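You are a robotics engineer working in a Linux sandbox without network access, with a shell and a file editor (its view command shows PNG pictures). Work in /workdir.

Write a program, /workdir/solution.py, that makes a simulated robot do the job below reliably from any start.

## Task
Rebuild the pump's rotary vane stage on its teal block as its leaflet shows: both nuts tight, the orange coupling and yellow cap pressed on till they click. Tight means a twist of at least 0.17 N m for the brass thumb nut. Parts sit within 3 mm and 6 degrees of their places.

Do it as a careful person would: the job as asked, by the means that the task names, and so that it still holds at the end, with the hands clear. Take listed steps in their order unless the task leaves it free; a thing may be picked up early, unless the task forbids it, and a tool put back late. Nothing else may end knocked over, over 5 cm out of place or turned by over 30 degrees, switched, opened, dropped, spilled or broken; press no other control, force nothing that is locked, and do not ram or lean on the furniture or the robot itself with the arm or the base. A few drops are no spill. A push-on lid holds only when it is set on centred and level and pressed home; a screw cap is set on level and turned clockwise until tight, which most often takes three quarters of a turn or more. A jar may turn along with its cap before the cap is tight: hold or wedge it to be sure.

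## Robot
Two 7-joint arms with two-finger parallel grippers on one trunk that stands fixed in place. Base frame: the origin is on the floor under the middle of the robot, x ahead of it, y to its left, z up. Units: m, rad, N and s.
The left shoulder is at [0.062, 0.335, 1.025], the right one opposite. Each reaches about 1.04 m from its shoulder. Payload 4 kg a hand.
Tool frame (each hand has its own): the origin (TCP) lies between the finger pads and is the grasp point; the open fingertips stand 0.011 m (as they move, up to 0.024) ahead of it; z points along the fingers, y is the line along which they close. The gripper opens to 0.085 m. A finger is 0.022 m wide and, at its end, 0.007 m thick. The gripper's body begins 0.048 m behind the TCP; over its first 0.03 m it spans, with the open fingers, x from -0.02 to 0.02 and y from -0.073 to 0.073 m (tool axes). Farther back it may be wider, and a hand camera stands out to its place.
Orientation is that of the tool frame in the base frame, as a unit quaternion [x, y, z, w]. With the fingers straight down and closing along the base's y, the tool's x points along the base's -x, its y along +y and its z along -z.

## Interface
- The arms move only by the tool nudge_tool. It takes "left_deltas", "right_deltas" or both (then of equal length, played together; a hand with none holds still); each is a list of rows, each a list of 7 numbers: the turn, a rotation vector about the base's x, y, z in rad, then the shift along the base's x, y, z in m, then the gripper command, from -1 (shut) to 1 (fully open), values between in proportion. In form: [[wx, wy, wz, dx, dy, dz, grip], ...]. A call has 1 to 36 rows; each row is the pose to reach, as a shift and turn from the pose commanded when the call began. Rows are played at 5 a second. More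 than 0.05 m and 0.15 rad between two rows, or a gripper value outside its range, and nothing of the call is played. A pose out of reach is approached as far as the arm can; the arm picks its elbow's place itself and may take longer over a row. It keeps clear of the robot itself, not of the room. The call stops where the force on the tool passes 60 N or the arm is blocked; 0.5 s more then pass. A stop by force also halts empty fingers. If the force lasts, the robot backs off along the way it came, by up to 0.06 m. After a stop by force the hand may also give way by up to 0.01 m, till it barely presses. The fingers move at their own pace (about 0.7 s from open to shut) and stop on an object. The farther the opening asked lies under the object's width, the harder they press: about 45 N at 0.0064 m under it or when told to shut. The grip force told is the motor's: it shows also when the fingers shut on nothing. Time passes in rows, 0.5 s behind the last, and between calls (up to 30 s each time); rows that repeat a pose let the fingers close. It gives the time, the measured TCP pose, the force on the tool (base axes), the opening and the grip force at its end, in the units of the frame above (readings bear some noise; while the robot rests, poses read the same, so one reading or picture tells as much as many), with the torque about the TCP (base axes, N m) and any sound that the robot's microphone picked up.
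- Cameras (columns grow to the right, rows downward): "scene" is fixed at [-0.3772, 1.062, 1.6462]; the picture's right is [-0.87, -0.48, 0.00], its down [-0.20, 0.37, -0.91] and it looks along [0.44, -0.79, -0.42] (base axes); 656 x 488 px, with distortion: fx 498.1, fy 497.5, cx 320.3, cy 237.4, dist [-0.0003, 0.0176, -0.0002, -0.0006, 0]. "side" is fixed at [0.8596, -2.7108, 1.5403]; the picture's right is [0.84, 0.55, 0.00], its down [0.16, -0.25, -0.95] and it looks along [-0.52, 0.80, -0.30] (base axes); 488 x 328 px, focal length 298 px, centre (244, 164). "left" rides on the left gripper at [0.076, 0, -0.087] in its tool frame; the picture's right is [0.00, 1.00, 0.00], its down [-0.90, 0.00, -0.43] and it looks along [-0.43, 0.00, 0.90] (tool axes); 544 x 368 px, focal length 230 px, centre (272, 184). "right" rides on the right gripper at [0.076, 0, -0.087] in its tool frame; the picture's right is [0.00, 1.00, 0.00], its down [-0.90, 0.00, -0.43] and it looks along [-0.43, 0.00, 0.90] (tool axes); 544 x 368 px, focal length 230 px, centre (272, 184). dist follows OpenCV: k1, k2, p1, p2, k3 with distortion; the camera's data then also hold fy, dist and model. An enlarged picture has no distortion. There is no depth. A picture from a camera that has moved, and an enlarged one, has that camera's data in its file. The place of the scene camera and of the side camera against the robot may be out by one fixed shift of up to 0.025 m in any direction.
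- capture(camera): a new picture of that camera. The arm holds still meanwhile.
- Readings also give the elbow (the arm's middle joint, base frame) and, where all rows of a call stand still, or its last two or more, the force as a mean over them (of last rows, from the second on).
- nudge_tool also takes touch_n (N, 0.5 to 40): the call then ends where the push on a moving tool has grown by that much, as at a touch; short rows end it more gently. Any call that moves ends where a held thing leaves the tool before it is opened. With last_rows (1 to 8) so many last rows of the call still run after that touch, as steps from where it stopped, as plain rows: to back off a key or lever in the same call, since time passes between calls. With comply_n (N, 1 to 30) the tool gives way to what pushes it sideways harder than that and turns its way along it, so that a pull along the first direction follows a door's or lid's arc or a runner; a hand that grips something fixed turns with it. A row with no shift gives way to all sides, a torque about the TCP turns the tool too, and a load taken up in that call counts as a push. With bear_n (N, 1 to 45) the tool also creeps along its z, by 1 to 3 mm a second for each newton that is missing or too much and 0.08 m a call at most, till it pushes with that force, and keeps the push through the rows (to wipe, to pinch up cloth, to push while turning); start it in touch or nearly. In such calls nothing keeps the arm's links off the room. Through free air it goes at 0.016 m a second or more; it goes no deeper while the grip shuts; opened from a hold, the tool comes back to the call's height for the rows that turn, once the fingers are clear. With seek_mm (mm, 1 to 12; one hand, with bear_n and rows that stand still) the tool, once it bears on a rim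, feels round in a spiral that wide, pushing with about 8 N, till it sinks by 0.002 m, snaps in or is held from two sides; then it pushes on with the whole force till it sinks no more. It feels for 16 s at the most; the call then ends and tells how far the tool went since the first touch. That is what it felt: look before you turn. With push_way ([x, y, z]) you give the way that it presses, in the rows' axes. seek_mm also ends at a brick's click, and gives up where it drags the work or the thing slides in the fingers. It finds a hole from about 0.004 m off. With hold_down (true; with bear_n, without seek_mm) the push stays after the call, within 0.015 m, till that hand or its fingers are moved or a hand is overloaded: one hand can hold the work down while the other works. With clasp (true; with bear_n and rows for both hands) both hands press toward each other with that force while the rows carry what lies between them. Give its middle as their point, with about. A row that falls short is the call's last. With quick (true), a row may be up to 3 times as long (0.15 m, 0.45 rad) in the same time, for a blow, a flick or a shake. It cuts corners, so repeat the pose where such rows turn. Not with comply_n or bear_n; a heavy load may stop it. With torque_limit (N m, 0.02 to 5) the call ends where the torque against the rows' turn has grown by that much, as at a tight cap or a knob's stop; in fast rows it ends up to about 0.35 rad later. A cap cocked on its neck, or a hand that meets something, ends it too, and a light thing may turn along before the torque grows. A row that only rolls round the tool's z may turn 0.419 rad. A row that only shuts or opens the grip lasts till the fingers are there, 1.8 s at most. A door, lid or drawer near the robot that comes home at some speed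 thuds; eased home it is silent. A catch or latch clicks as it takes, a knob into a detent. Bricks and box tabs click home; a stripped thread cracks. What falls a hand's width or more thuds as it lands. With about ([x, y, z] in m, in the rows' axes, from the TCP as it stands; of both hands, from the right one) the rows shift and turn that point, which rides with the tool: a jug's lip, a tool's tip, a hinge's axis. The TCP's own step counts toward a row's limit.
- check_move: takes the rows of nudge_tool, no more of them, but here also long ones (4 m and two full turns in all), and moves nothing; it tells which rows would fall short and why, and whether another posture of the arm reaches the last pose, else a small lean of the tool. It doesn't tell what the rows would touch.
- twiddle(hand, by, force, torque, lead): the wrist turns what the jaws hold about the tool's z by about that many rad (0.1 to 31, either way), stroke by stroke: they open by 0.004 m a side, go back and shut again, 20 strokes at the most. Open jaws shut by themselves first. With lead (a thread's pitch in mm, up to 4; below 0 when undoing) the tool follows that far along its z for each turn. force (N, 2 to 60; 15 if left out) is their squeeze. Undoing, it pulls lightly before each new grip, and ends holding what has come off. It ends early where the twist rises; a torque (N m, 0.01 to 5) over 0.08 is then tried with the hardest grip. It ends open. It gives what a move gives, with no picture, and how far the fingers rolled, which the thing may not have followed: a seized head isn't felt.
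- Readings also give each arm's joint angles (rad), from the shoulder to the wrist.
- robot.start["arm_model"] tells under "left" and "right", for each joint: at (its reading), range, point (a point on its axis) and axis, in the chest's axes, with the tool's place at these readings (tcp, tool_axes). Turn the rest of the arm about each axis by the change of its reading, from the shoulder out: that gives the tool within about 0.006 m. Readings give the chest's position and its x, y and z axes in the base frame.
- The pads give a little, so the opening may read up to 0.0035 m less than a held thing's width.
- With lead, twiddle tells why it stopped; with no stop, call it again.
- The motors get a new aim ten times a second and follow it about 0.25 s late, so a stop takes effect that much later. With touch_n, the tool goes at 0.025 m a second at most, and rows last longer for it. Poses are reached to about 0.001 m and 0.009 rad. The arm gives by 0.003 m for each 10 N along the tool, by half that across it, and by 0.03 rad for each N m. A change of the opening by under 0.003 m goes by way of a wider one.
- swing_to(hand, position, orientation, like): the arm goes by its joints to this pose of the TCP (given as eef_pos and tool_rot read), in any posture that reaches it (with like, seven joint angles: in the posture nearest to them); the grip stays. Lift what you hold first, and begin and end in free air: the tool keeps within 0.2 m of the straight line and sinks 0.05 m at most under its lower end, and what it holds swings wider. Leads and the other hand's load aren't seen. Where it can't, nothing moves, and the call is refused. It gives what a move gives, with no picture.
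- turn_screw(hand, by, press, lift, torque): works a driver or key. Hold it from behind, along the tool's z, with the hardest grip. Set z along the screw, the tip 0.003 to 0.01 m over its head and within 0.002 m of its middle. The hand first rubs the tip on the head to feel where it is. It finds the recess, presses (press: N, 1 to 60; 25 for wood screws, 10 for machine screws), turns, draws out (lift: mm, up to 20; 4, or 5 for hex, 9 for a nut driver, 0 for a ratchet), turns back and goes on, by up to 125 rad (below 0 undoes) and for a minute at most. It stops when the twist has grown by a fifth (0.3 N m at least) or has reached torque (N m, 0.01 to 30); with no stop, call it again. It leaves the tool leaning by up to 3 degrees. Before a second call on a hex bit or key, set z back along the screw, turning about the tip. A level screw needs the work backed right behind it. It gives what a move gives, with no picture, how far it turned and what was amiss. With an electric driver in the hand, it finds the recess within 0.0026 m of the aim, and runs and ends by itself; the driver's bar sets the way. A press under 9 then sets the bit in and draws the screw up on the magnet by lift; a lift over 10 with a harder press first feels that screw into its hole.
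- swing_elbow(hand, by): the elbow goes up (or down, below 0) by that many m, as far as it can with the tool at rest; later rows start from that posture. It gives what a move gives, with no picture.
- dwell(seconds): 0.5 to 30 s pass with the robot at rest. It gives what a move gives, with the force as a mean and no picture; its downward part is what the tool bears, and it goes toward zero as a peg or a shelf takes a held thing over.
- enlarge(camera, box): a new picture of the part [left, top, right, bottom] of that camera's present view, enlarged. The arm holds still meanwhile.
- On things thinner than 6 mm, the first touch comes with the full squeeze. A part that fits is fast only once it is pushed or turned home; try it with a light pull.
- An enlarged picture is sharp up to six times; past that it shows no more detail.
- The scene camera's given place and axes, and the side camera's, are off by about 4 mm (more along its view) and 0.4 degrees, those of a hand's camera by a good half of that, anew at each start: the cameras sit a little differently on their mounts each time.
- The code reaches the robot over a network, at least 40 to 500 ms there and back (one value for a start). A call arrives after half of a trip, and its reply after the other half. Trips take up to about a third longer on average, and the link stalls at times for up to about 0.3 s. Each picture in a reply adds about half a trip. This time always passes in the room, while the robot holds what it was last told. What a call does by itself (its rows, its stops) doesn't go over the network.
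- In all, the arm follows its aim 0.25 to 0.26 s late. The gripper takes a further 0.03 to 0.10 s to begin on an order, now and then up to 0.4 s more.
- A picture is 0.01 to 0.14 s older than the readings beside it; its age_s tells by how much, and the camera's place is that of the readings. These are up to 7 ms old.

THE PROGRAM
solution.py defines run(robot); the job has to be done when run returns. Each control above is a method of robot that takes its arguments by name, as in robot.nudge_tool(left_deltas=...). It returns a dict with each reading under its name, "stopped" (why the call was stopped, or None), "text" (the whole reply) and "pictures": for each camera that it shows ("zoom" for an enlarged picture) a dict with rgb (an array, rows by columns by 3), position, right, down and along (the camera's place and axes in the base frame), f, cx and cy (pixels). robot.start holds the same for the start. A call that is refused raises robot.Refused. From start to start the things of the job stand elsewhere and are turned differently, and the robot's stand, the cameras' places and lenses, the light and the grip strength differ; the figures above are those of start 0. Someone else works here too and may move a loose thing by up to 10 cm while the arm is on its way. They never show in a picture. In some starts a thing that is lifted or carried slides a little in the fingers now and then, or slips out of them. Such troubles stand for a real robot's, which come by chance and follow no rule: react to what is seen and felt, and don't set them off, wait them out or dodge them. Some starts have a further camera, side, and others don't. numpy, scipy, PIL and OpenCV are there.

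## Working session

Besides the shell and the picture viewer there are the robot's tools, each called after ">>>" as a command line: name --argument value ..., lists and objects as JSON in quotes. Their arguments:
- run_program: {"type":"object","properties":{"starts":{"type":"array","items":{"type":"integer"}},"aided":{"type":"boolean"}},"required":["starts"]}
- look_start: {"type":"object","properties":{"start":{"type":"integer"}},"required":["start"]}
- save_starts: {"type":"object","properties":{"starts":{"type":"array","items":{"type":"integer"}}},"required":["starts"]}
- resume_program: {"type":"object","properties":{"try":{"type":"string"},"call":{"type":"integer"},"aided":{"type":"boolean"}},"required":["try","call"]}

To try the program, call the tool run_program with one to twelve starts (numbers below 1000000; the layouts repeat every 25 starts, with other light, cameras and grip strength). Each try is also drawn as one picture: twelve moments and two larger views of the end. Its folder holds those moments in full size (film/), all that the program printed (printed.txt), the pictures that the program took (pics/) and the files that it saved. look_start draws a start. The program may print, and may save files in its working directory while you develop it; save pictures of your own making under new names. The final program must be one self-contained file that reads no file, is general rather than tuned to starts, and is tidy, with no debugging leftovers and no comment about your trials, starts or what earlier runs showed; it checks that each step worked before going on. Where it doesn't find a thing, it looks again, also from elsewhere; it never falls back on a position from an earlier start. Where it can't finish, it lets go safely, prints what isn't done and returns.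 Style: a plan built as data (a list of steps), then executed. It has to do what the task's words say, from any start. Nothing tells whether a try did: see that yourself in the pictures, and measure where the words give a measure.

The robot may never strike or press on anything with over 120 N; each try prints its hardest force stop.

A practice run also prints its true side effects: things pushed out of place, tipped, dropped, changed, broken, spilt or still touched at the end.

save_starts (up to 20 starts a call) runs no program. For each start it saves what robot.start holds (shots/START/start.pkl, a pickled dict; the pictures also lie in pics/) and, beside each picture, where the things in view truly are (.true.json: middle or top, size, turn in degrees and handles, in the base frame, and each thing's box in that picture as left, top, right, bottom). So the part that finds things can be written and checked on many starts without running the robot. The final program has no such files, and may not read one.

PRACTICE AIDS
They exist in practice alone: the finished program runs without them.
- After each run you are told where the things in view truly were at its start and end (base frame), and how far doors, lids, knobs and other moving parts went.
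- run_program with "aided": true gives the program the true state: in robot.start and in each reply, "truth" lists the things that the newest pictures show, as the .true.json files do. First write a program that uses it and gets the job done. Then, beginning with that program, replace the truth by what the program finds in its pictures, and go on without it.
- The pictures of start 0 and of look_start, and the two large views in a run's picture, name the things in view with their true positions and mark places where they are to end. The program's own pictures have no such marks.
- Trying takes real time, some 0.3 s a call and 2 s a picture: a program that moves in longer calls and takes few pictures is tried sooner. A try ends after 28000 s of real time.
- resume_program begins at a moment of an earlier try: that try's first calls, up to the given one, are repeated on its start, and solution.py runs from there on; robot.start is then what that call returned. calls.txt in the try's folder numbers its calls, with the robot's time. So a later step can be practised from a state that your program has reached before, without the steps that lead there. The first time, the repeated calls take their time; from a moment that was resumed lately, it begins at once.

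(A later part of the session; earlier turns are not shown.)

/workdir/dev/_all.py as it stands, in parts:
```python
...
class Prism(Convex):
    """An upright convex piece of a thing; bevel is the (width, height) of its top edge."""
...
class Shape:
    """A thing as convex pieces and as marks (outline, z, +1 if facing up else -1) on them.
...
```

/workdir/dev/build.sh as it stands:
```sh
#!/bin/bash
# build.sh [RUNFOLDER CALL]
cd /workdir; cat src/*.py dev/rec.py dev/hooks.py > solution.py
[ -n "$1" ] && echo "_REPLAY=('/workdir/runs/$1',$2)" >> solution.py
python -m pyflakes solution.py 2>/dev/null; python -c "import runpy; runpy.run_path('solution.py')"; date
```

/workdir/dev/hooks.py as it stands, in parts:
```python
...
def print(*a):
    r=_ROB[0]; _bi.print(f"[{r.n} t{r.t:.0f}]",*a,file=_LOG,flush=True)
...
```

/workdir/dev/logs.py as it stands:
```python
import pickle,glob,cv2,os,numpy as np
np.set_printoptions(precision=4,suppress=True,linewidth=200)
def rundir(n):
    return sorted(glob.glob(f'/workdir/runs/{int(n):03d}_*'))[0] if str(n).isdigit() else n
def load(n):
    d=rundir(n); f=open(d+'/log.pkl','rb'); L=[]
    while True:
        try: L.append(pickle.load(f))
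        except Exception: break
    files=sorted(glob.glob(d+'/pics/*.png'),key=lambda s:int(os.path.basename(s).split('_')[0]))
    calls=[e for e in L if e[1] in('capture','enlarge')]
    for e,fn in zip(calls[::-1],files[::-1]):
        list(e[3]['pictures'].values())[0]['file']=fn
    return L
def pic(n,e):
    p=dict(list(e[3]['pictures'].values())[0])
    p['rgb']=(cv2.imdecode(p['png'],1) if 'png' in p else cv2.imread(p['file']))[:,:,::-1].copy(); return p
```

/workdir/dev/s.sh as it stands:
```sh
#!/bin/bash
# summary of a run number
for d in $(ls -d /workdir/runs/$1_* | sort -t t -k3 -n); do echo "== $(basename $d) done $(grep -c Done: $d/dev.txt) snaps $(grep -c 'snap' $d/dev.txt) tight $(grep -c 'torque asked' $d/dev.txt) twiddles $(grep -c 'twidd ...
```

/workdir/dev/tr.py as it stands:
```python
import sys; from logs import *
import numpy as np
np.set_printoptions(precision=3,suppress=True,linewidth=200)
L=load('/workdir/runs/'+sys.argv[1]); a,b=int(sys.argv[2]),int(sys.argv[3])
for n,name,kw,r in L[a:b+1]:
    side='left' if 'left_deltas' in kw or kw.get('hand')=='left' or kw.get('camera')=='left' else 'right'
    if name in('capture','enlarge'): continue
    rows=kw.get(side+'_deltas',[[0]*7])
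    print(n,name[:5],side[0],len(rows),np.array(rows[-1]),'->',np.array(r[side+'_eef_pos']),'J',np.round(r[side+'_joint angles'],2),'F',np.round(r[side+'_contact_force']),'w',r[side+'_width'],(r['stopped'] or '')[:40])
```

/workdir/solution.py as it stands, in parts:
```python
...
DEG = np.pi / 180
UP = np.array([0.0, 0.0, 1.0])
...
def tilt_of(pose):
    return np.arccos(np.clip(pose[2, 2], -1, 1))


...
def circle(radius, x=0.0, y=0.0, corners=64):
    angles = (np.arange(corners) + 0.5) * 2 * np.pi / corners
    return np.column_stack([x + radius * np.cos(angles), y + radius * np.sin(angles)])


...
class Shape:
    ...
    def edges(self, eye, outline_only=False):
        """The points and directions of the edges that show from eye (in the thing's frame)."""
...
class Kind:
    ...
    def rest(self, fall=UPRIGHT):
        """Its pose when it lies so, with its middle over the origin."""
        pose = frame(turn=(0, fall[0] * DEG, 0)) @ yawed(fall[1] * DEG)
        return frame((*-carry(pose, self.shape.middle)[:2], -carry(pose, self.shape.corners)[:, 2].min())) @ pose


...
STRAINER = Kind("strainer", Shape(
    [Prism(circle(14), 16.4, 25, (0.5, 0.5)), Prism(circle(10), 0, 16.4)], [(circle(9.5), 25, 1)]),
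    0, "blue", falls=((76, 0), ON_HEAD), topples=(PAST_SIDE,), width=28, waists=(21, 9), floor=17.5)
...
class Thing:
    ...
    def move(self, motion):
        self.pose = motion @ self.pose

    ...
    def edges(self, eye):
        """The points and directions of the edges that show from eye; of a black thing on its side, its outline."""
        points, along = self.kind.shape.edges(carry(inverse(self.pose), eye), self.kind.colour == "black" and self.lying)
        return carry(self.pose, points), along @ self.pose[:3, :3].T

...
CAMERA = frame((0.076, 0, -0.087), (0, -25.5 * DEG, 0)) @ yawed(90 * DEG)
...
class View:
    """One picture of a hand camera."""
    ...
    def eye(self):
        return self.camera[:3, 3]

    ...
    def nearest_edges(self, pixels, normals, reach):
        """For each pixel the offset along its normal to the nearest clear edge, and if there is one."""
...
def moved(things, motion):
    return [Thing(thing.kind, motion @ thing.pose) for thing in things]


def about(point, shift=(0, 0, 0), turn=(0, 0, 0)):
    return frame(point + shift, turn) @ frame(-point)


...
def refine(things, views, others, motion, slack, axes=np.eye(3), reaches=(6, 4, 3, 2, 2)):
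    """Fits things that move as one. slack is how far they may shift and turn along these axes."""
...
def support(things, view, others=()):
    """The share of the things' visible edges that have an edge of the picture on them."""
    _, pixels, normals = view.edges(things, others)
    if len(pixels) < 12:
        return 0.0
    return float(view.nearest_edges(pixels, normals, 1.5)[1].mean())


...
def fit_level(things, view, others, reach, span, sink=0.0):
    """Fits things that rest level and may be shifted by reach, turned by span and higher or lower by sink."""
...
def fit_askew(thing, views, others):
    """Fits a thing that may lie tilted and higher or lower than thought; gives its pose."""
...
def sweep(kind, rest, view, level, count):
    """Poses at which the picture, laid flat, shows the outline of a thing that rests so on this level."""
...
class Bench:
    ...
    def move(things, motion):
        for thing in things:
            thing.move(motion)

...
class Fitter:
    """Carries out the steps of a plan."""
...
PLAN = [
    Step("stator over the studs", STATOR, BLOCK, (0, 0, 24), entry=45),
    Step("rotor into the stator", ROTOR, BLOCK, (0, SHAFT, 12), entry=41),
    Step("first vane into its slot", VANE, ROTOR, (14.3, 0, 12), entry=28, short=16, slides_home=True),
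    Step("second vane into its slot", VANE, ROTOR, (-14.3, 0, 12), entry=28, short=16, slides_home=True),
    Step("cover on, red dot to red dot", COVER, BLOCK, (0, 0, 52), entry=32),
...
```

View /workdir/dev/m.png

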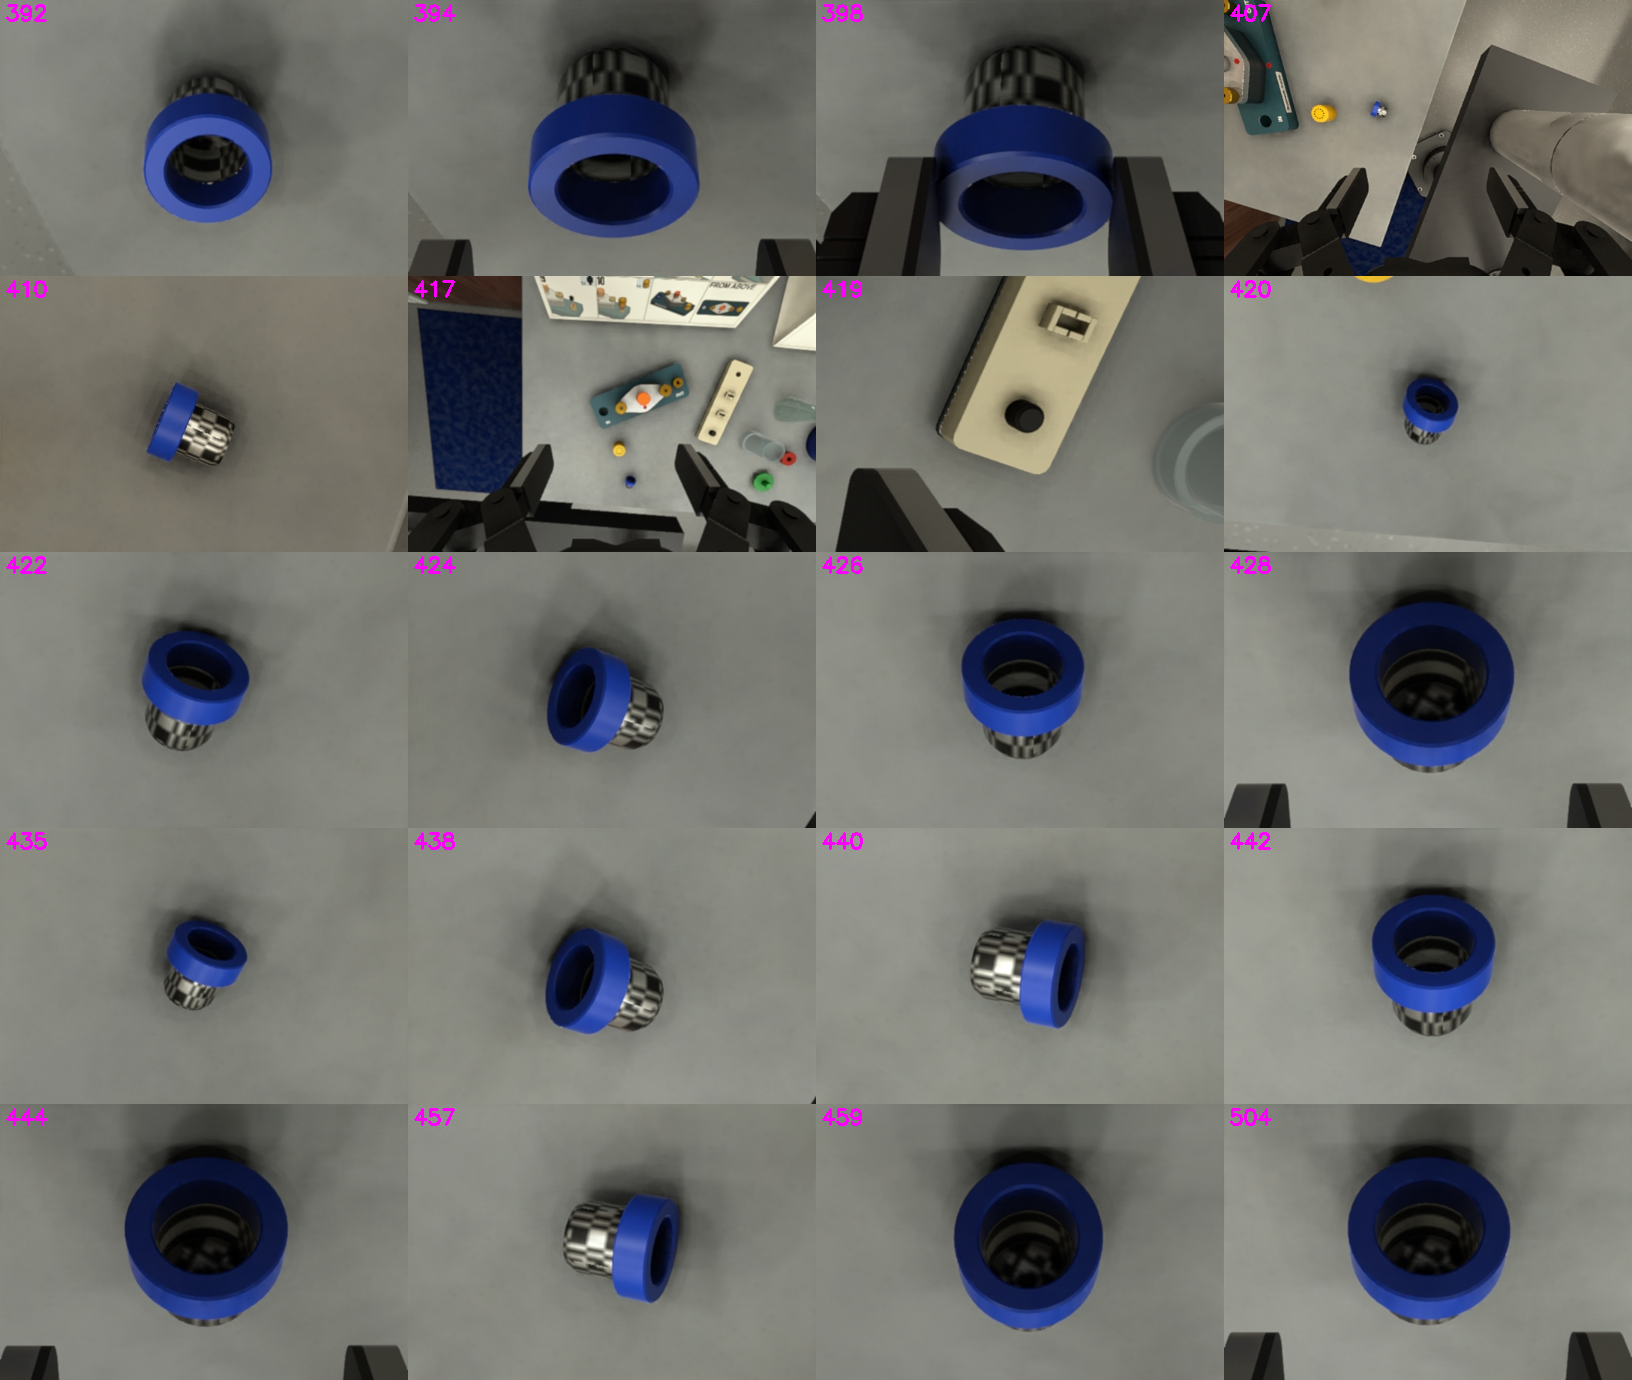

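```bash
cd /workdir/dev && cat >> off.py <<'E'
class PicArm:
    mount=CAMERA; width=0.04; load=None
def picview(run,n,width=0.04):
    f=glob.glob(f'/workdir/runs/{run}/pics/{n:03d}_*.png')[0]; a=PicArm(); a.width=width
    return View(json.load(open(f[:-3]+'json'))|{'rgb':cv2.imread(f)[:,:,::-1]},a)
def overlay(v,things,label=''):
    im=np.clip(v.rgb*1.3,0,255).astype(np.uint8).copy()
    for u in v.edges(things,[])[1]: cv2.circle(im,tuple(int(c) for c in np.round(u)),0,(0,255,0),-1)
    cv2.putText(im,label,(5,20),0,0.6,(255,0,255),2); return cv2.resize(im[:,:,::-1],(544,368))
def montage(ims,cols=3):
    while len(ims)%cols: ims.append(ims[0]*0)
    cv2.imwrite('/workdir/dev/m.png',np.vstack([np.hstack(ims[i:i+cols]) for i in range(0,len(ims),cols)]))
E
cat > t18.py <<'E'
from off import *
R='032_start80'; V=[picview(R,n,0.085) for n in (422,424)]
p=sweep(STRAINER,STRAINER.rest((76,0)),V[0],0.74,1)[0]
best=max(((f:=fit_level([t:=Thing(STRAINER,about(Thing(STRAINER,p).middle,turn=k*DEG*UP)@p)],V[0],[],0.01,25*DEG)).quality,k,f.motion@t.pose) for k in range(0,360,45))
t=Thing(STRAINER,best[2]); t.move(refine([t],V,[],np.eye(4),np.array([.01,.01,.003,0,0,.1])).motion)
a=Thing(STRAINER,fit_askew(t,V,[])); print(tilt_of(a.pose)/DEG,[support([x],v) for x in (t,a) for v in V])
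ims=[overlay(v,[t]) for v in V]
for n in (426,428,444,459):
    v=picview(R,n); f=fit_level([t],v,[],0.006,5*DEG); m=moved([t],f.motion); _,px,nm=v.edges(m)
    ims.append(overlay(v,m,f'{n} {f.quality:.2f} '+' '.join(f'{v.nearest_edges(px,nm,r)[1].mean():.2f}' for r in (2,3,4))))
montage(ims)
E
python t18.py; cd ..; dev/build.sh; cat >> solution.py <<'E'
PLAN_=PLAN
Fitter.perform=lambda s,st: None
E
```

```text
72.83119415821155 [0.5152439024390244, 0.2834890965732087, 0.18991097922848665, 0.8043478260869565]
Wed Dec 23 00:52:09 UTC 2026
```

View /workdir/dev/m.png

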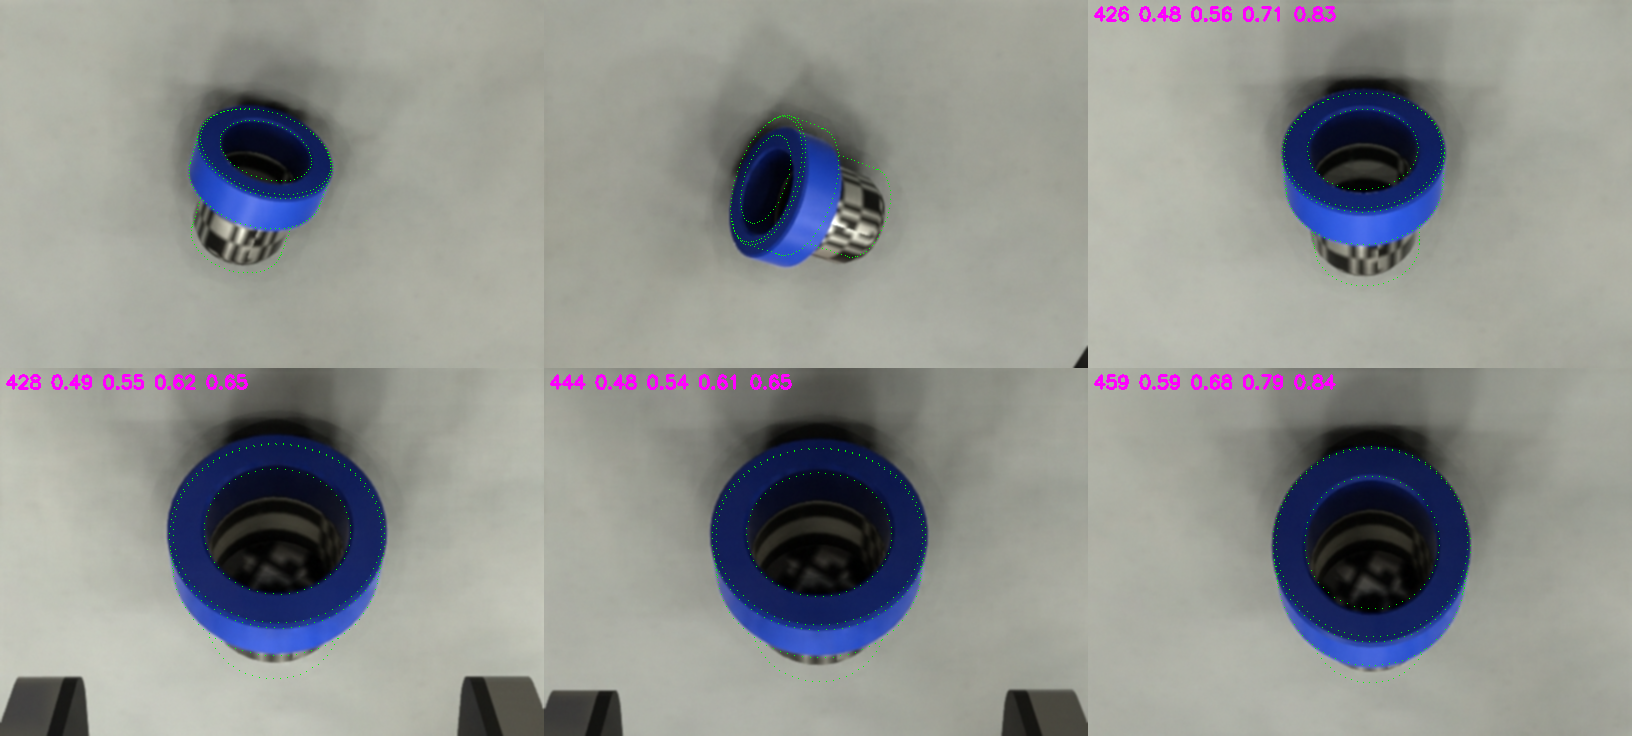

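>>> resume_program --try "032_start77" --call 0

```text
refused: call: 1 to 34 in that try
```

```bash
cd /workdir/dev && cat > t18.py <<'E'
from off import *
R='032_start80'; N=(422,424,426,428,438,440,457,459,410); V=[picview(R,n,0.085) for n in N]
p=sweep(STRAINER,STRAINER.rest((76,0)),V[0],0.74,1)[0]
best=max(((f:=fit_level([t:=Thing(STRAINER,about(Thing(STRAINER,p).middle,turn=k*DEG*UP)@p)],V[0],[],0.01,25*DEG)).quality,k,f.motion@t.pose) for k in range(0,360,45))
P=[]
for v in V:
    t=Thing(STRAINER,best[2]); t.move(fit_level([t],v,[],0.008,8*DEG).motion); P.append(t.pose)
U=[picview(R,n,0.04) for n in (386,392,394)]
for v in U:
    t=Thing(STRAINER,sweep(STRAINER,np.eye(4),v,0.74,1)[0]); t.move(fit_level([t],v,[],0.008,0).motion); P.append(t.pose)
res=[]
for r,z1,r0,zc in [(10,0,0,16.4)]+list(product((9.8,10),(1.5,2,2.5),(7.5,8,8.5),(16.4,))):
    pcs=[Prism(circle(14), zc, 25, (0.5, 0.5)), Prism(circle(r), z1, zc)]+([Prism(circle(r0),0,z1)] if z1 else [])
    K=replace(STRAINER,shape=Shape(pcs,[(circle(9.5), 25, 1)])); q=[]; T=[]
    for v,p in zip(V+U,P):
        t=Thing(K,p); f=refine([t],[v],[],np.eye(4),np.array([.01,.01,.003,.1,.1,.1]),reaches=(8,6,4,3,2,2)); t.move(f.motion); q.append(f.quality); T.append(t)
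    res.append((np.mean(q),T)); print(r,z1,r0,np.round(q,2),round(np.mean(q),3),np.round(np.median([tilt_of(t.pose)/DEG for t in T[:9]]),1))
T=max(res,key=lambda x:x[0])[1]
montage([overlay(v,[t]) for v,t in zip(V+U,T)])
E
python t18.py
```

```text
10 0 0 [0.82 0.8  0.84 0.73 0.81 0.82 0.79 0.72 0.7  0.95 0.96 0.9 ] 0.82 72.8
9.8 1.5 7.5 [0.89 0.89 0.9  0.79 0.88 0.79 0.84 0.79 0.7  0.98 0.96 0.91] 0.86 72.6
9.8 1.5 8 [0.9  0.89 0.9  0.79 0.88 0.86 0.85 0.79 0.67 0.98 0.96 0.91] 0.865 72.9
9.8 1.5 8.5 [0.9  0.88 0.91 0.79 0.89 0.88 0.84 0.79 0.68 0.98 0.96 0.91] 0.867 72.7
9.8 2 7.5 [0.89 0.9  0.9  0.79 0.89 0.78 0.84 0.79 0.67 0.97 0.96 0.92] 0.857 72.8
9.8 2 8 [0.87 0.91 0.9  0.79 0.91 0.86 0.85 0.79 0.63 0.97 0.96 0.91] 0.863 72.9
9.8 2 8.5 [0.9  0.91 0.91 0.79 0.9  0.85 0.83 0.79 0.64 0.97 0.96 0.91] 0.864 72.8
9.8 2.5 7.5 [0.86 0.87 0.88 0.77 0.88 0.76 0.84 0.79 0.64 0.97 0.97 0.9 ] 0.844 72.8
9.8 2.5 8 [0.86 0.89 0.86 0.77 0.88 0.85 0.86 0.79 0.64 0.97 0.97 0.9 ] 0.853 72.9
9.8 2.5 8.5 [0.88 0.88 0.89 0.77 0.89 0.87 0.85 0.79 0.62 0.97 0.96 0.91] 0.857 72.8
10 1.5 7.5 [0.89 0.88 0.88 0.73 0.87 0.78 0.83 0.75 0.72 0.95 0.94 0.92] 0.844 72.8
10 1.5 8 [0.89 0.88 0.88 0.73 0.86 0.87 0.87 0.75 0.71 0.95 0.94 0.92] 0.853 72.9
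10 1.5 8.5 [0.87 0.89 0.88 0.73 0.88 0.8  0.85 0.75 0.67 0.95 0.94 0.91] 0.843 72.8
10 2 7.5 [0.88 0.86 0.91 0.78 0.86 0.8  0.85 0.75 0.71 0.97 0.97 0.92] 0.854 72.8
10 2 8 [0.88 0.87 0.91 0.78 0.86 0.87 0.86 0.75 0.67 0.97 0.97 0.91] 0.859 72.9
10 2 8.5 [0.9  0.87 0.91 0.78 0.87 0.85 0.84 0.75 0.65 0.97 0.97 0.91] 0.855 72.8
10 2.5 7.5 [0.87 0.87 0.9  0.79 0.87 0.74 0.83 0.79 0.65 0.97 0.95 0.91] 0.845 72.8
10 2.5 8 [0.88 0.88 0.89 0.79 0.87 0.86 0.86 0.79 0.63 0.97 0.95 0.91] 0.857 72.9
10 2.5 8.5 [0.89 0.87 0.9  0.79 0.86 0.86 0.87 0.79 0.62 0.97 0.95 0.91] 0.858 72.7
```

View /workdir/dev/m.png

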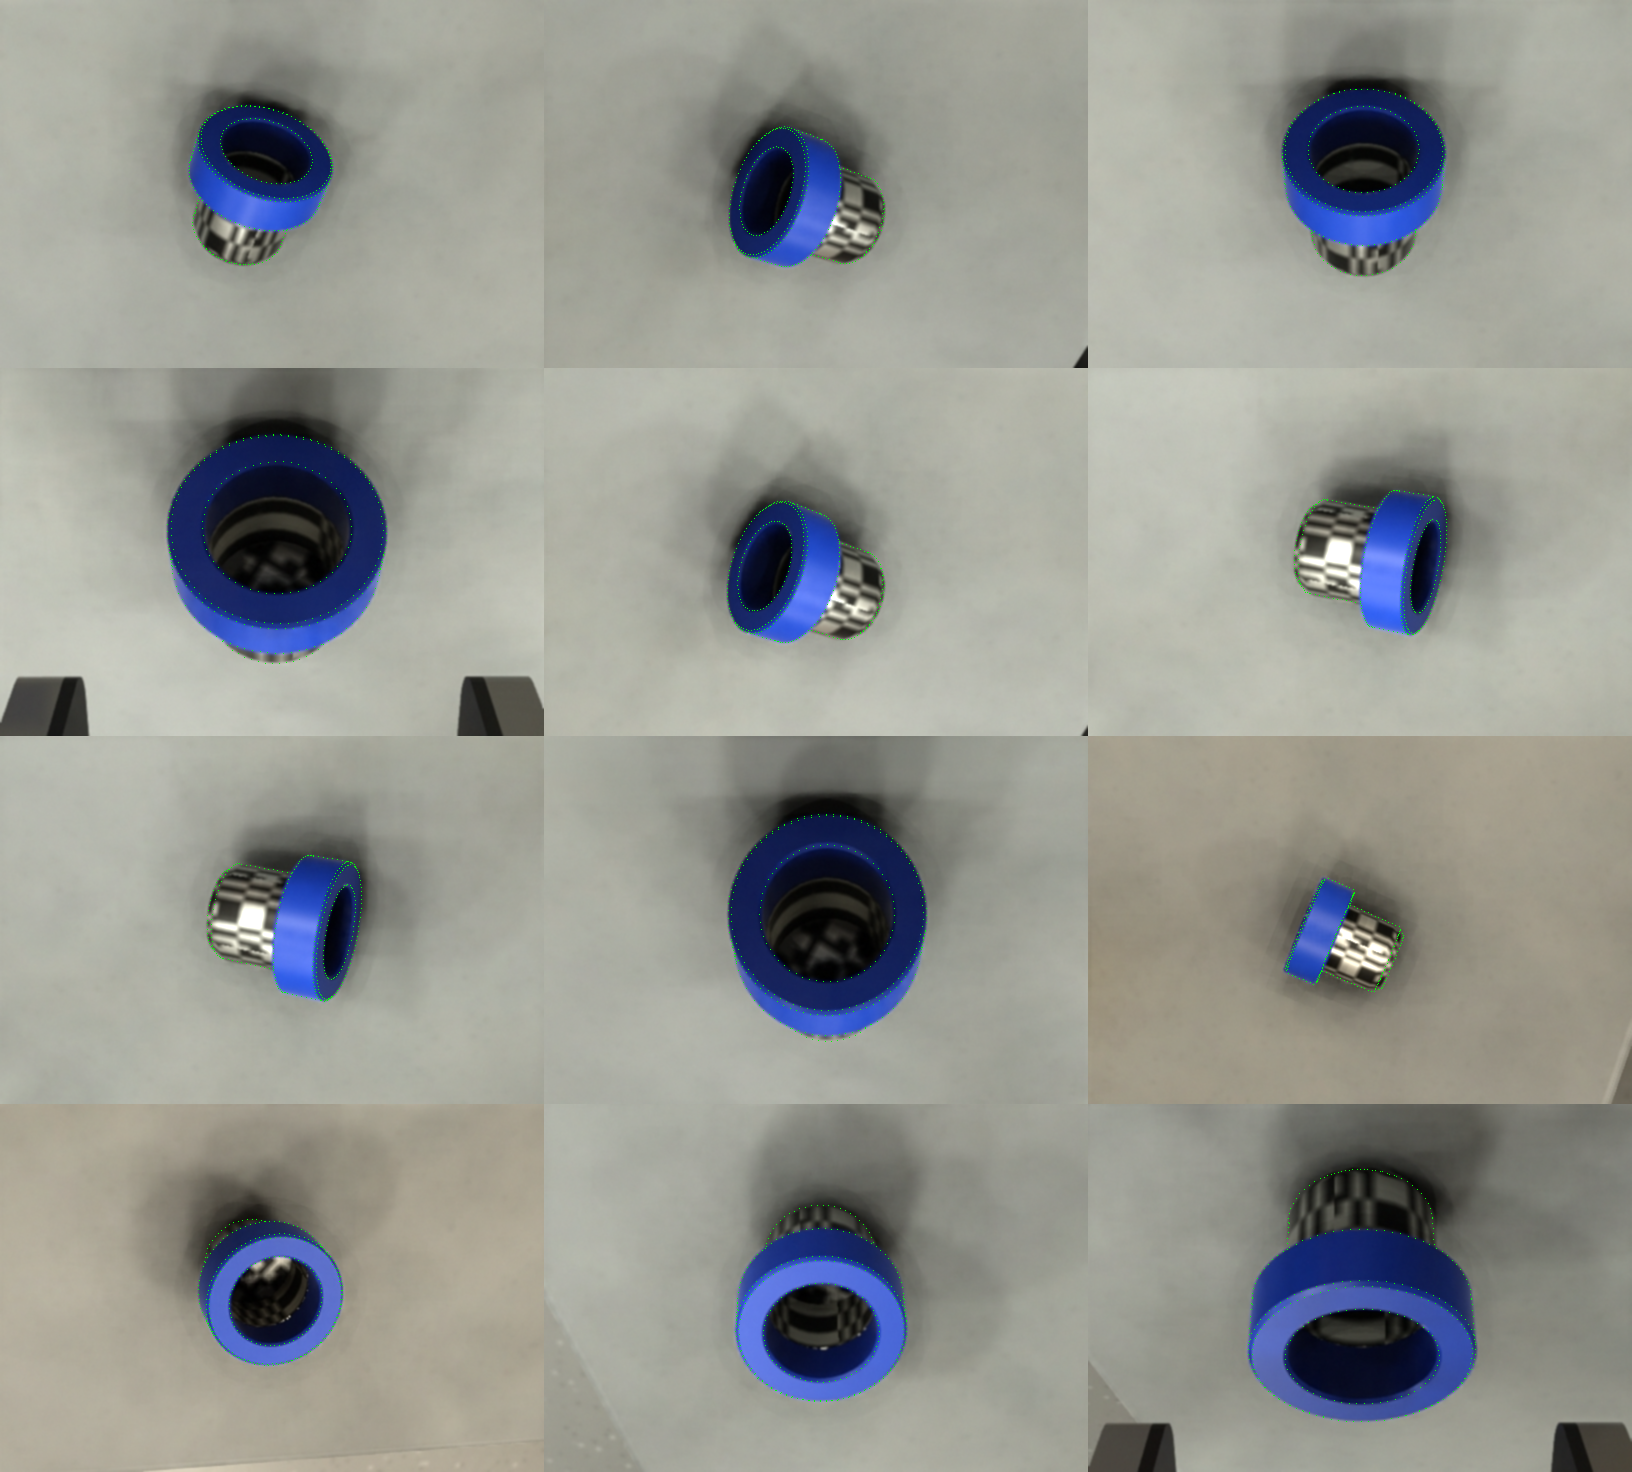

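>>> resume_program --try "032_start77" --call 1

```text
start 77: the program crashed; ended at 5 s after 0 calls; force stops 0; side effects: none; picture: runs/033_start77/film.png
truly, at the start (base frame, m): pump block middle [0.559, 0.157, 0.775], turned -50.0 degrees; pump stator middle [0.451, 0.061, 0.754], turned -118.0 degrees; slotted rotor middle [0.8, 0.101, 0.782], turned -55.0 degrees; stator cover middle [0.506, -0.067, 0.75], turned -155.0 degrees; inlet strainer middle [0.529, 0.316, 0.752], turned -32.0 degrees; exhaust poppet middle [0.679, 0.016, 0.757], turned -55.0 degrees; brass thumb nut middle [0.322, 0.077, 0.748], turned 67.0 degrees; brass thumb nut middle [0.542, 0.034, 0.748], turned -36.0 degrees; drive coupling middle [0.661, 0.216, 0.75], turned 61.0 degrees; exhaust cap middle [0.406, -0.041, 0.755], turned -158.0 degrees; funnel cup middle [0.767, -0.131, 0.774], turned -45.0 degrees; funnel lid middle [0.732, -0.244, 0.753], turned -45.0 degrees; rotor stand middle [0.74, 0.058, 0.753], turned -55.0 degrees; rubber bung middle [0.81, -0.216, 0.751], turned -45.0 degrees; side-arm flask middle [0.88, -0.114, 0.792], turned 105.0 degrees; rotary vane stage leaflet middle [0.806, 0.323, 0.873], turned -48.0 degrees
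truly, at the end (base frame, m): pump block middle [0.559, 0.157, 0.775], turned -50.0 degrees; pump stator middle [0.451, 0.061, 0.754], turned -118.0 degrees; slotted rotor middle [0.8, 0.101, 0.782], turned -55.0 degrees; stator cover middle [0.506, -0.067, 0.75], turned -155.0 degrees; inlet strainer middle [0.529, 0.316, 0.752], turned -32.0 degrees; exhaust poppet middle [0.679, 0.016, 0.757], turned -55.0 degrees; brass thumb nut middle [0.322, 0.077, 0.748], turned 67.0 degrees; brass thumb nut middle [0.542, 0.034, 0.748], turned -36.0 degrees; drive coupling middle [0.661, 0.216, 0.75], turned 61.0 degrees; exhaust cap middle [0.406, -0.041, 0.755], turned -158.0 degrees; rotary vane stage leaflet middle [0.806, 0.323, 0.873], turned -48.0 degrees
Traceback (most recent call last):
  File "solution.py", line 2033, in run
    try: _run(robot)
         ~~~~^^^^^^^
  File "solution.py", line 1900, in run
    fitter, remaining = Fitter(robot, PLAN), list(PLAN)
                        ~~~~~~^^^^^^^^^^^^^
  File "solution.py", line 1444, in __init__
    self.bench = Bench(robot, self.kinds)
                 ~~~~~^^^^^^^^^^^^^^^^^^^
  File "solution.py", line 1966, in g
    try: r=f(*a,**k)
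           ~^^^^^^^^
  File "solution.py", line 988, in __init__
    self.arms = [Arm(robot, side) for side in ("left", "right")]
                 ~~~^^^^^^^^^^^^^
  File "solution.py", line 766, in __init__
    self.lens = robot.start["pictures"][side]
                ~~~~~~~~~~~~~~~~~~~~~~~^^^^^^
KeyError: 'left'
```

>>> run_program --starts '[77]'

```text
start 77: the program ran to its end; ended at 79 s after 39 calls; force stops 0; side effects: none; picture: runs/034_start77/film.png
truly, at the start (base frame, m): pump block middle [0.559, 0.157, 0.775], turned -50.0 degrees; pump stator middle [0.451, 0.061, 0.754], turned -118.0 degrees; slotted rotor middle [0.8, 0.101, 0.782], turned -55.0 degrees; stator cover middle [0.506, -0.067, 0.75], turned -155.0 degrees; inlet strainer middle [0.529, 0.316, 0.752], turned -32.0 degrees; exhaust poppet middle [0.679, 0.016, 0.757], turned -55.0 degrees; brass thumb nut middle [0.322, 0.077, 0.748], turned 67.0 degrees; brass thumb nut middle [0.542, 0.034, 0.748], turned -36.0 degrees; drive coupling middle [0.661, 0.216, 0.75], turned 61.0 degrees; exhaust cap middle [0.406, -0.041, 0.755], turned -158.0 degrees; funnel cup middle [0.767, -0.131, 0.774], turned -45.0 degrees; funnel lid middle [0.732, -0.244, 0.753], turned -45.0 degrees; rotor stand middle [0.74, 0.058, 0.753], turned -55.0 degrees; rubber bung middle [0.81, -0.216, 0.751], turned -45.0 degrees; side-arm flask middle [0.88, -0.114, 0.792], turned 105.0 degrees; rotary vane stage leaflet middle [0.806, 0.323, 0.873], turned -48.0 degrees
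truly, at the end (base frame, m): pump block middle [0.559, 0.157, 0.775], turned -50.0 degrees; pump stator middle [0.451, 0.061, 0.754], turned -118.0 degrees; slotted rotor middle [0.8, 0.101, 0.782], turned -55.0 degrees; pump vane middle [0.719, 0.044, 0.771], turned -55.0 degrees; pump vane middle [0.758, 0.071, 0.771], turned -55.0 degrees; stator cover middle [0.506, -0.067, 0.75], turned -155.0 degrees; inlet strainer middle [0.529, 0.316, 0.752], turned -32.0 degrees; exhaust poppet middle [0.679, 0.016, 0.757], turned -55.0 degrees; brass thumb nut middle [0.322, 0.077, 0.748], turned 67.0 degrees; brass thumb nut middle [0.542, 0.034, 0.748], turned -36.0 degrees; drive coupling middle [0.661, 0.216, 0.75], turned 61.0 degrees; exhaust cap middle [0.406, -0.041, 0.755], turned -158.0 degrees; door lever middle [0.538, 0.837, 1.021], turned to -0.0 degrees (shut 0.0, open 40.0)
truly, parts that move: door lever turns from 0 (shut) to 40 (open) degrees: -0 at the start, -0 to -0 on the way, -0 at the end
```

```bash
cd /workdir/dev && ./s.sh 034; python tr.py 034_start77 0 40 | cut -c1-200; python - <<'E'
from logs import *
L=load('/workdir/runs/034_start77')
print(L[0][3]['left_joint angles'],L[0][3]['left_eef_pos'],L[0][3]['left_elbow'],L[0][3]['arm_model']['left']['range'])
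for n,name,kw,r in L:
    if 'reach' in r.get('text',''): print(n,[l for l in r['text'].split('\n') if 'reach' in l])
E
```

```text
== 034_start77 done 0 snaps 0 tight 0 twiddles 0 seeks 0 [39 t79] END cpu 20.62718
[38 t75] Gave up: Blocked('the left arm fell short of a pose')
[38 t75] Not done: stator over the studs; rotor into the stator; first vane into its slot; second vane into its slot; cover on, red dot to red dot; fi
0 start r 1 [0 0 0 0 0 0 0] -> [ 0.533 -0.104  0.992] J [ 0.14  0.62 -0.56  1.27  0.32  1.34  2.46] F [ 0. -0. -0.] w 0.0852 
1 nudge r 22 [ 0.001  0.002 -2.392 -0.124 -0.268  0.043  1.   ] -> [ 0.409 -0.372  1.034] J [-0.17  0.13 -0.05  1.76  0.    1.25  0.87] F [ 1.  0. -0.] w 0.0852 
2 nudge r 12 [ 0.001 -0.001 -1.36  -0.071 -0.152  0.02   1.   ] -> [ 0.338 -0.526  1.055] J [-0.39  0.08  0.25  1.75 -0.02  1.31  0.03] F [ 0. -0.  0.] w 0.0852 
3 nudge l 22 [-0.356  0.077  2.694  0.106 -0.201  0.017  1.   ] -> [0.549 0.115 1.075] J [ 2.92 -0.46  2.19  1.4   0.45  1.22 -0.3 ] F [1. 0. 0.] w 0.0849 
4 nudge l 1 [-0.    -0.001  0.011  0.    -0.001  0.     1.   ] -> [0.549 0.114 1.075] J [ 2.92 -0.46  2.2   1.39  0.45  1.22 -0.31] F [0. 0. 1.] w 0.0849 
6 nudge l 3 [ 0.     0.     0.    -0.024 -0.055  0.     1.   ] -> [0.524 0.059 1.075] J [ 3.01 -0.51  2.09  1.38  0.57  1.27 -0.51] F [ 1. -0. -0.] w 0.0849 
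9 nudge l 15 [-0.116  0.268  1.64   0.021  0.062 -0.17   1.   ] -> [0.546 0.121 0.905] J [ 3.03 -0.8   2.24  1.44  0.65  1.22 -2.1 ] F [0. 0. 0.] w 0.0849 
11 nudge l 9 [-0.021  0.273 -0.777  0.057  0.028  0.011  1.   ] -> [0.6   0.15  0.915] J [ 3.06 -1.27  1.6   0.86  1.19  1.96 -1.33] F [ 0. -0.  1.] w 0.0849 
13 nudge l 9 [-0.168 -0.202 -0.822 -0.113  0.033 -0.027  1.   ] -> [0.486 0.182 0.888] J [ 2.7  -1.23  1.43  1.76  1.21  1.63 -1.02] F [-0.  0. -0.] w 0.0849 
15 nudge l 9 [ 0.031 -0.447 -0.772  0.009 -0.03   0.07   1.   ] -> [0.496 0.152 0.958] J [ 2.64 -1.16  1.2   2.04  1.46  1.57 -0.51] F [ 1.  0. -0.] w 0.0849 
17 nudge l 9 [ 0.297  0.336 -0.771  0.072  0.036 -0.024  1.   ] -> [0.569 0.188 0.934] J [ 2.77 -1.19  1.46  1.41  1.21  1.73  0.82] F [ 0.  0. -0.] w 0.0849 
19 nudge l 14 [-0.268 -0.126  1.562 -0.029 -0.024  0.132  1.   ] -> [0.54  0.165 1.066] J [ 2.6  -0.77  1.5   1.52  0.94  1.45 -0.72] F [-1. -0.  1.] w 0.0849 
21 nudge l 3 [ 0.     0.     0.    -0.02  -0.057  0.     1.   ] -> [0.52  0.108 1.067] J [ 2.75 -0.74  1.54  1.5   0.93  1.46 -0.83] F [ 0.  0. -0.] w 0.0849 
37 nudge l 7 [ 0.007  0.    -0.089  0.168 -0.062 -0.03   1.   ] -> [0.649 0.059 1.042] J [ 3.06 -0.98  1.66  1.01  1.16  1.58 -0.56] F [-1.  0.  0.] w 0.0849 
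38 nudge l 7 [-0.008  0.002  0.064 -0.128  0.049  0.024  1.   ] -> [0.52  0.109 1.067] J [ 2.75 -0.8   1.47  1.51  1.    1.51 -0.87] F [-0.  0.  0.] w 0.0849 
39 nudge l 14 [-0.028  0.275  0.938 -0.181  0.416 -0.012  1.   ] -> [0.339 0.525 1.055] J [ 1.55 -0.9   1.12  1.76  0.8   1.79 -1.03] F [ 0. -0. -0.] w 0.0849 
[2.159, -0.482, 1.672, 1.646, 0.483, 1.456, 2.608] [0.442, 0.3164, 1.0585] [0.1737, 0.4806, 1.4003] [[-3.05433, 3.05433], [-2.19911, 2.19911], [-3.05433, 3.05433], [0.03491, 2.53073], [-3.05433, 3.05433], [-2.04204, 2.04204], [-3.05433, 3.05433]]
37 ['left hand out of reach, approached as far as the arm can: row 5 (row 5: joint 1 at its end (1 is at the shoulder); short by 0.023 m and 0.017 rad)']
```

>>> save_starts --starts '[1000,1001,1002,1003,1004,1005,1006,1007,1008,1009,1010,1011,1012,1013,1014,1015,1016,1017,1018,1019]'

```text
shots/1000: start.pkl, pics/000_scene.true.json, pics/000_right.true.json, pics/000_left.true.json, pics/000_side.true.json
shots/1001: start.pkl, pics/000_scene.true.json, pics/000_right.true.json, pics/000_left.true.json, pics/000_side.true.json
shots/1002: start.pkl, pics/000_scene.true.json, pics/000_right.true.json, pics/000_left.true.json, pics/000_side.true.json
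shots/1003: start.pkl, pics/000_scene.true.json, pics/000_right.true.json, pics/000_left.true.json, pics/000_side.true.json
shots/1004: start.pkl, pics/000_scene.true.json, pics/000_right.true.json, pics/000_left.true.json, pics/000_side.true.json
shots/1005: start.pkl, pics/000_scene.true.json, pics/000_right.true.json, pics/000_left.true.json, pics/000_side.true.json
shots/1006: start.pkl, pics/000_scene.true.json, pics/000_right.true.json, pics/000_left.true.json, pics/000_side.true.json
shots/1007: start.pkl, pics/000_scene.true.json, pics/000_right.true.json, pics/000_left.true.json, pics/000_side.true.json
shots/1008: start.pkl, pics/000_scene.true.json, pics/000_right.true.json, pics/000_left.true.json, pics/000_side.true.json
shots/1009: start.pkl, pics/000_scene.true.json, pics/000_right.true.json, pics/000_left.true.json, pics/000_side.true.json
shots/1010: start.pkl, pics/000_scene.true.json, pics/000_right.true.json, pics/000_left.true.json, pics/000_side.true.json
shots/1011: start.pkl, pics/000_scene.true.json, pics/000_right.true.json, pics/000_left.true.json, pics/000_side.true.json
shots/1012: start.pkl, pics/000_scene.true.json, pics/000_right.true.json, pics/000_left.true.json, pics/000_side.true.json
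shots/1013: start.pkl, pics/000_scene.true.json, pics/000_right.true.json, pics/000_left.true.json, pics/000_side.true.json
shots/1014: start.pkl, pics/000_scene.true.json, pics/000_right.true.json, pics/000_left.true.json, pics/000_side.true.json
shots/1015: start.pkl, pics/000_scene.true.json, pics/000_right.true.json, pics/000_left.true.json, pics/000_side.true.json
shots/1016: start.pkl, pics/000_scene.true.json, pics/000_right.true.json, pics/000_left.true.json, pics/000_side.true.json
shots/1017: start.pkl, pics/000_scene.true.json, pics/000_right.true.json, pics/000_left.true.json, pics/000_side.true.json
shots/1018: start.pkl, pics/000_scene.true.json, pics/000_right.true.json, pics/000_left.true.json, pics/000_side.true.json
shots/1019: start.pkl, pics/000_scene.true.json, pics/000_right.true.json, pics/000_left.true.json, pics/000_side.true.json
```

>>> save_starts --starts '[1020,1021,1022,1023,1024,1025,1026,1027,1028,1029,1030,1031,1032,1033,1034,1035,1036,1037,1038,1039]'

```text
shots/1020: start.pkl, pics/000_scene.true.json, pics/000_right.true.json, pics/000_left.true.json, pics/000_side.true.json
shots/1021: start.pkl, pics/000_scene.true.json, pics/000_right.true.json, pics/000_left.true.json, pics/000_side.true.json
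shots/1022: start.pkl, pics/000_scene.true.json, pics/000_right.true.json, pics/000_left.true.json, pics/000_side.true.json
shots/1023: start.pkl, pics/000_scene.true.json, pics/000_right.true.json, pics/000_left.true.json, pics/000_side.true.json
shots/1024: start.pkl, pics/000_scene.true.json, pics/000_right.true.json, pics/000_left.true.json, pics/000_side.true.json
shots/1025: start.pkl, pics/000_scene.true.json, pics/000_right.true.json, pics/000_left.true.json, pics/000_side.true.json
shots/1026: start.pkl, pics/000_scene.true.json, pics/000_right.true.json, pics/000_left.true.json, pics/000_side.true.json
shots/1027: start.pkl, pics/000_scene.true.json, pics/000_right.true.json, pics/000_left.true.json, pics/000_side.true.json
shots/1028: start.pkl, pics/000_scene.true.json, pics/000_right.true.json, pics/000_left.true.json, pics/000_side.true.json
shots/1029: start.pkl, pics/000_scene.true.json, pics/000_right.true.json, pics/000_left.true.json, pics/000_side.true.json
shots/1030: start.pkl, pics/000_scene.true.json, pics/000_right.true.json, pics/000_left.true.json, pics/000_side.true.json
shots/1031: start.pkl, pics/000_scene.true.json, pics/000_right.true.json, pics/000_left.true.json, pics/000_side.true.json
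shots/1032: start.pkl, pics/000_scene.true.json, pics/000_right.true.json, pics/000_left.true.json, pics/000_side.true.json
shots/1033: start.pkl, pics/000_scene.true.json, pics/000_right.true.json, pics/000_left.true.json, pics/000_side.true.json
shots/1034: start.pkl, pics/000_scene.true.json, pics/000_right.true.json, pics/000_left.true.json, pics/000_side.true.json
shots/1035: start.pkl, pics/000_scene.true.json, pics/000_right.true.json, pics/000_left.true.json, pics/000_side.true.json
shots/1036: start.pkl, pics/000_scene.true.json, pics/000_right.true.json, pics/000_left.true.json, pics/000_side.true.json
shots/1037: start.pkl, pics/000_scene.true.json, pics/000_right.true.json, pics/000_left.true.json, pics/000_side.true.json
shots/1038: start.pkl, pics/000_scene.true.json, pics/000_right.true.json, pics/000_left.true.json, pics/000_side.true.json
shots/1039: start.pkl, pics/000_scene.true.json, pics/000_right.true.json, pics/000_left.true.json, pics/000_side.true.json
```

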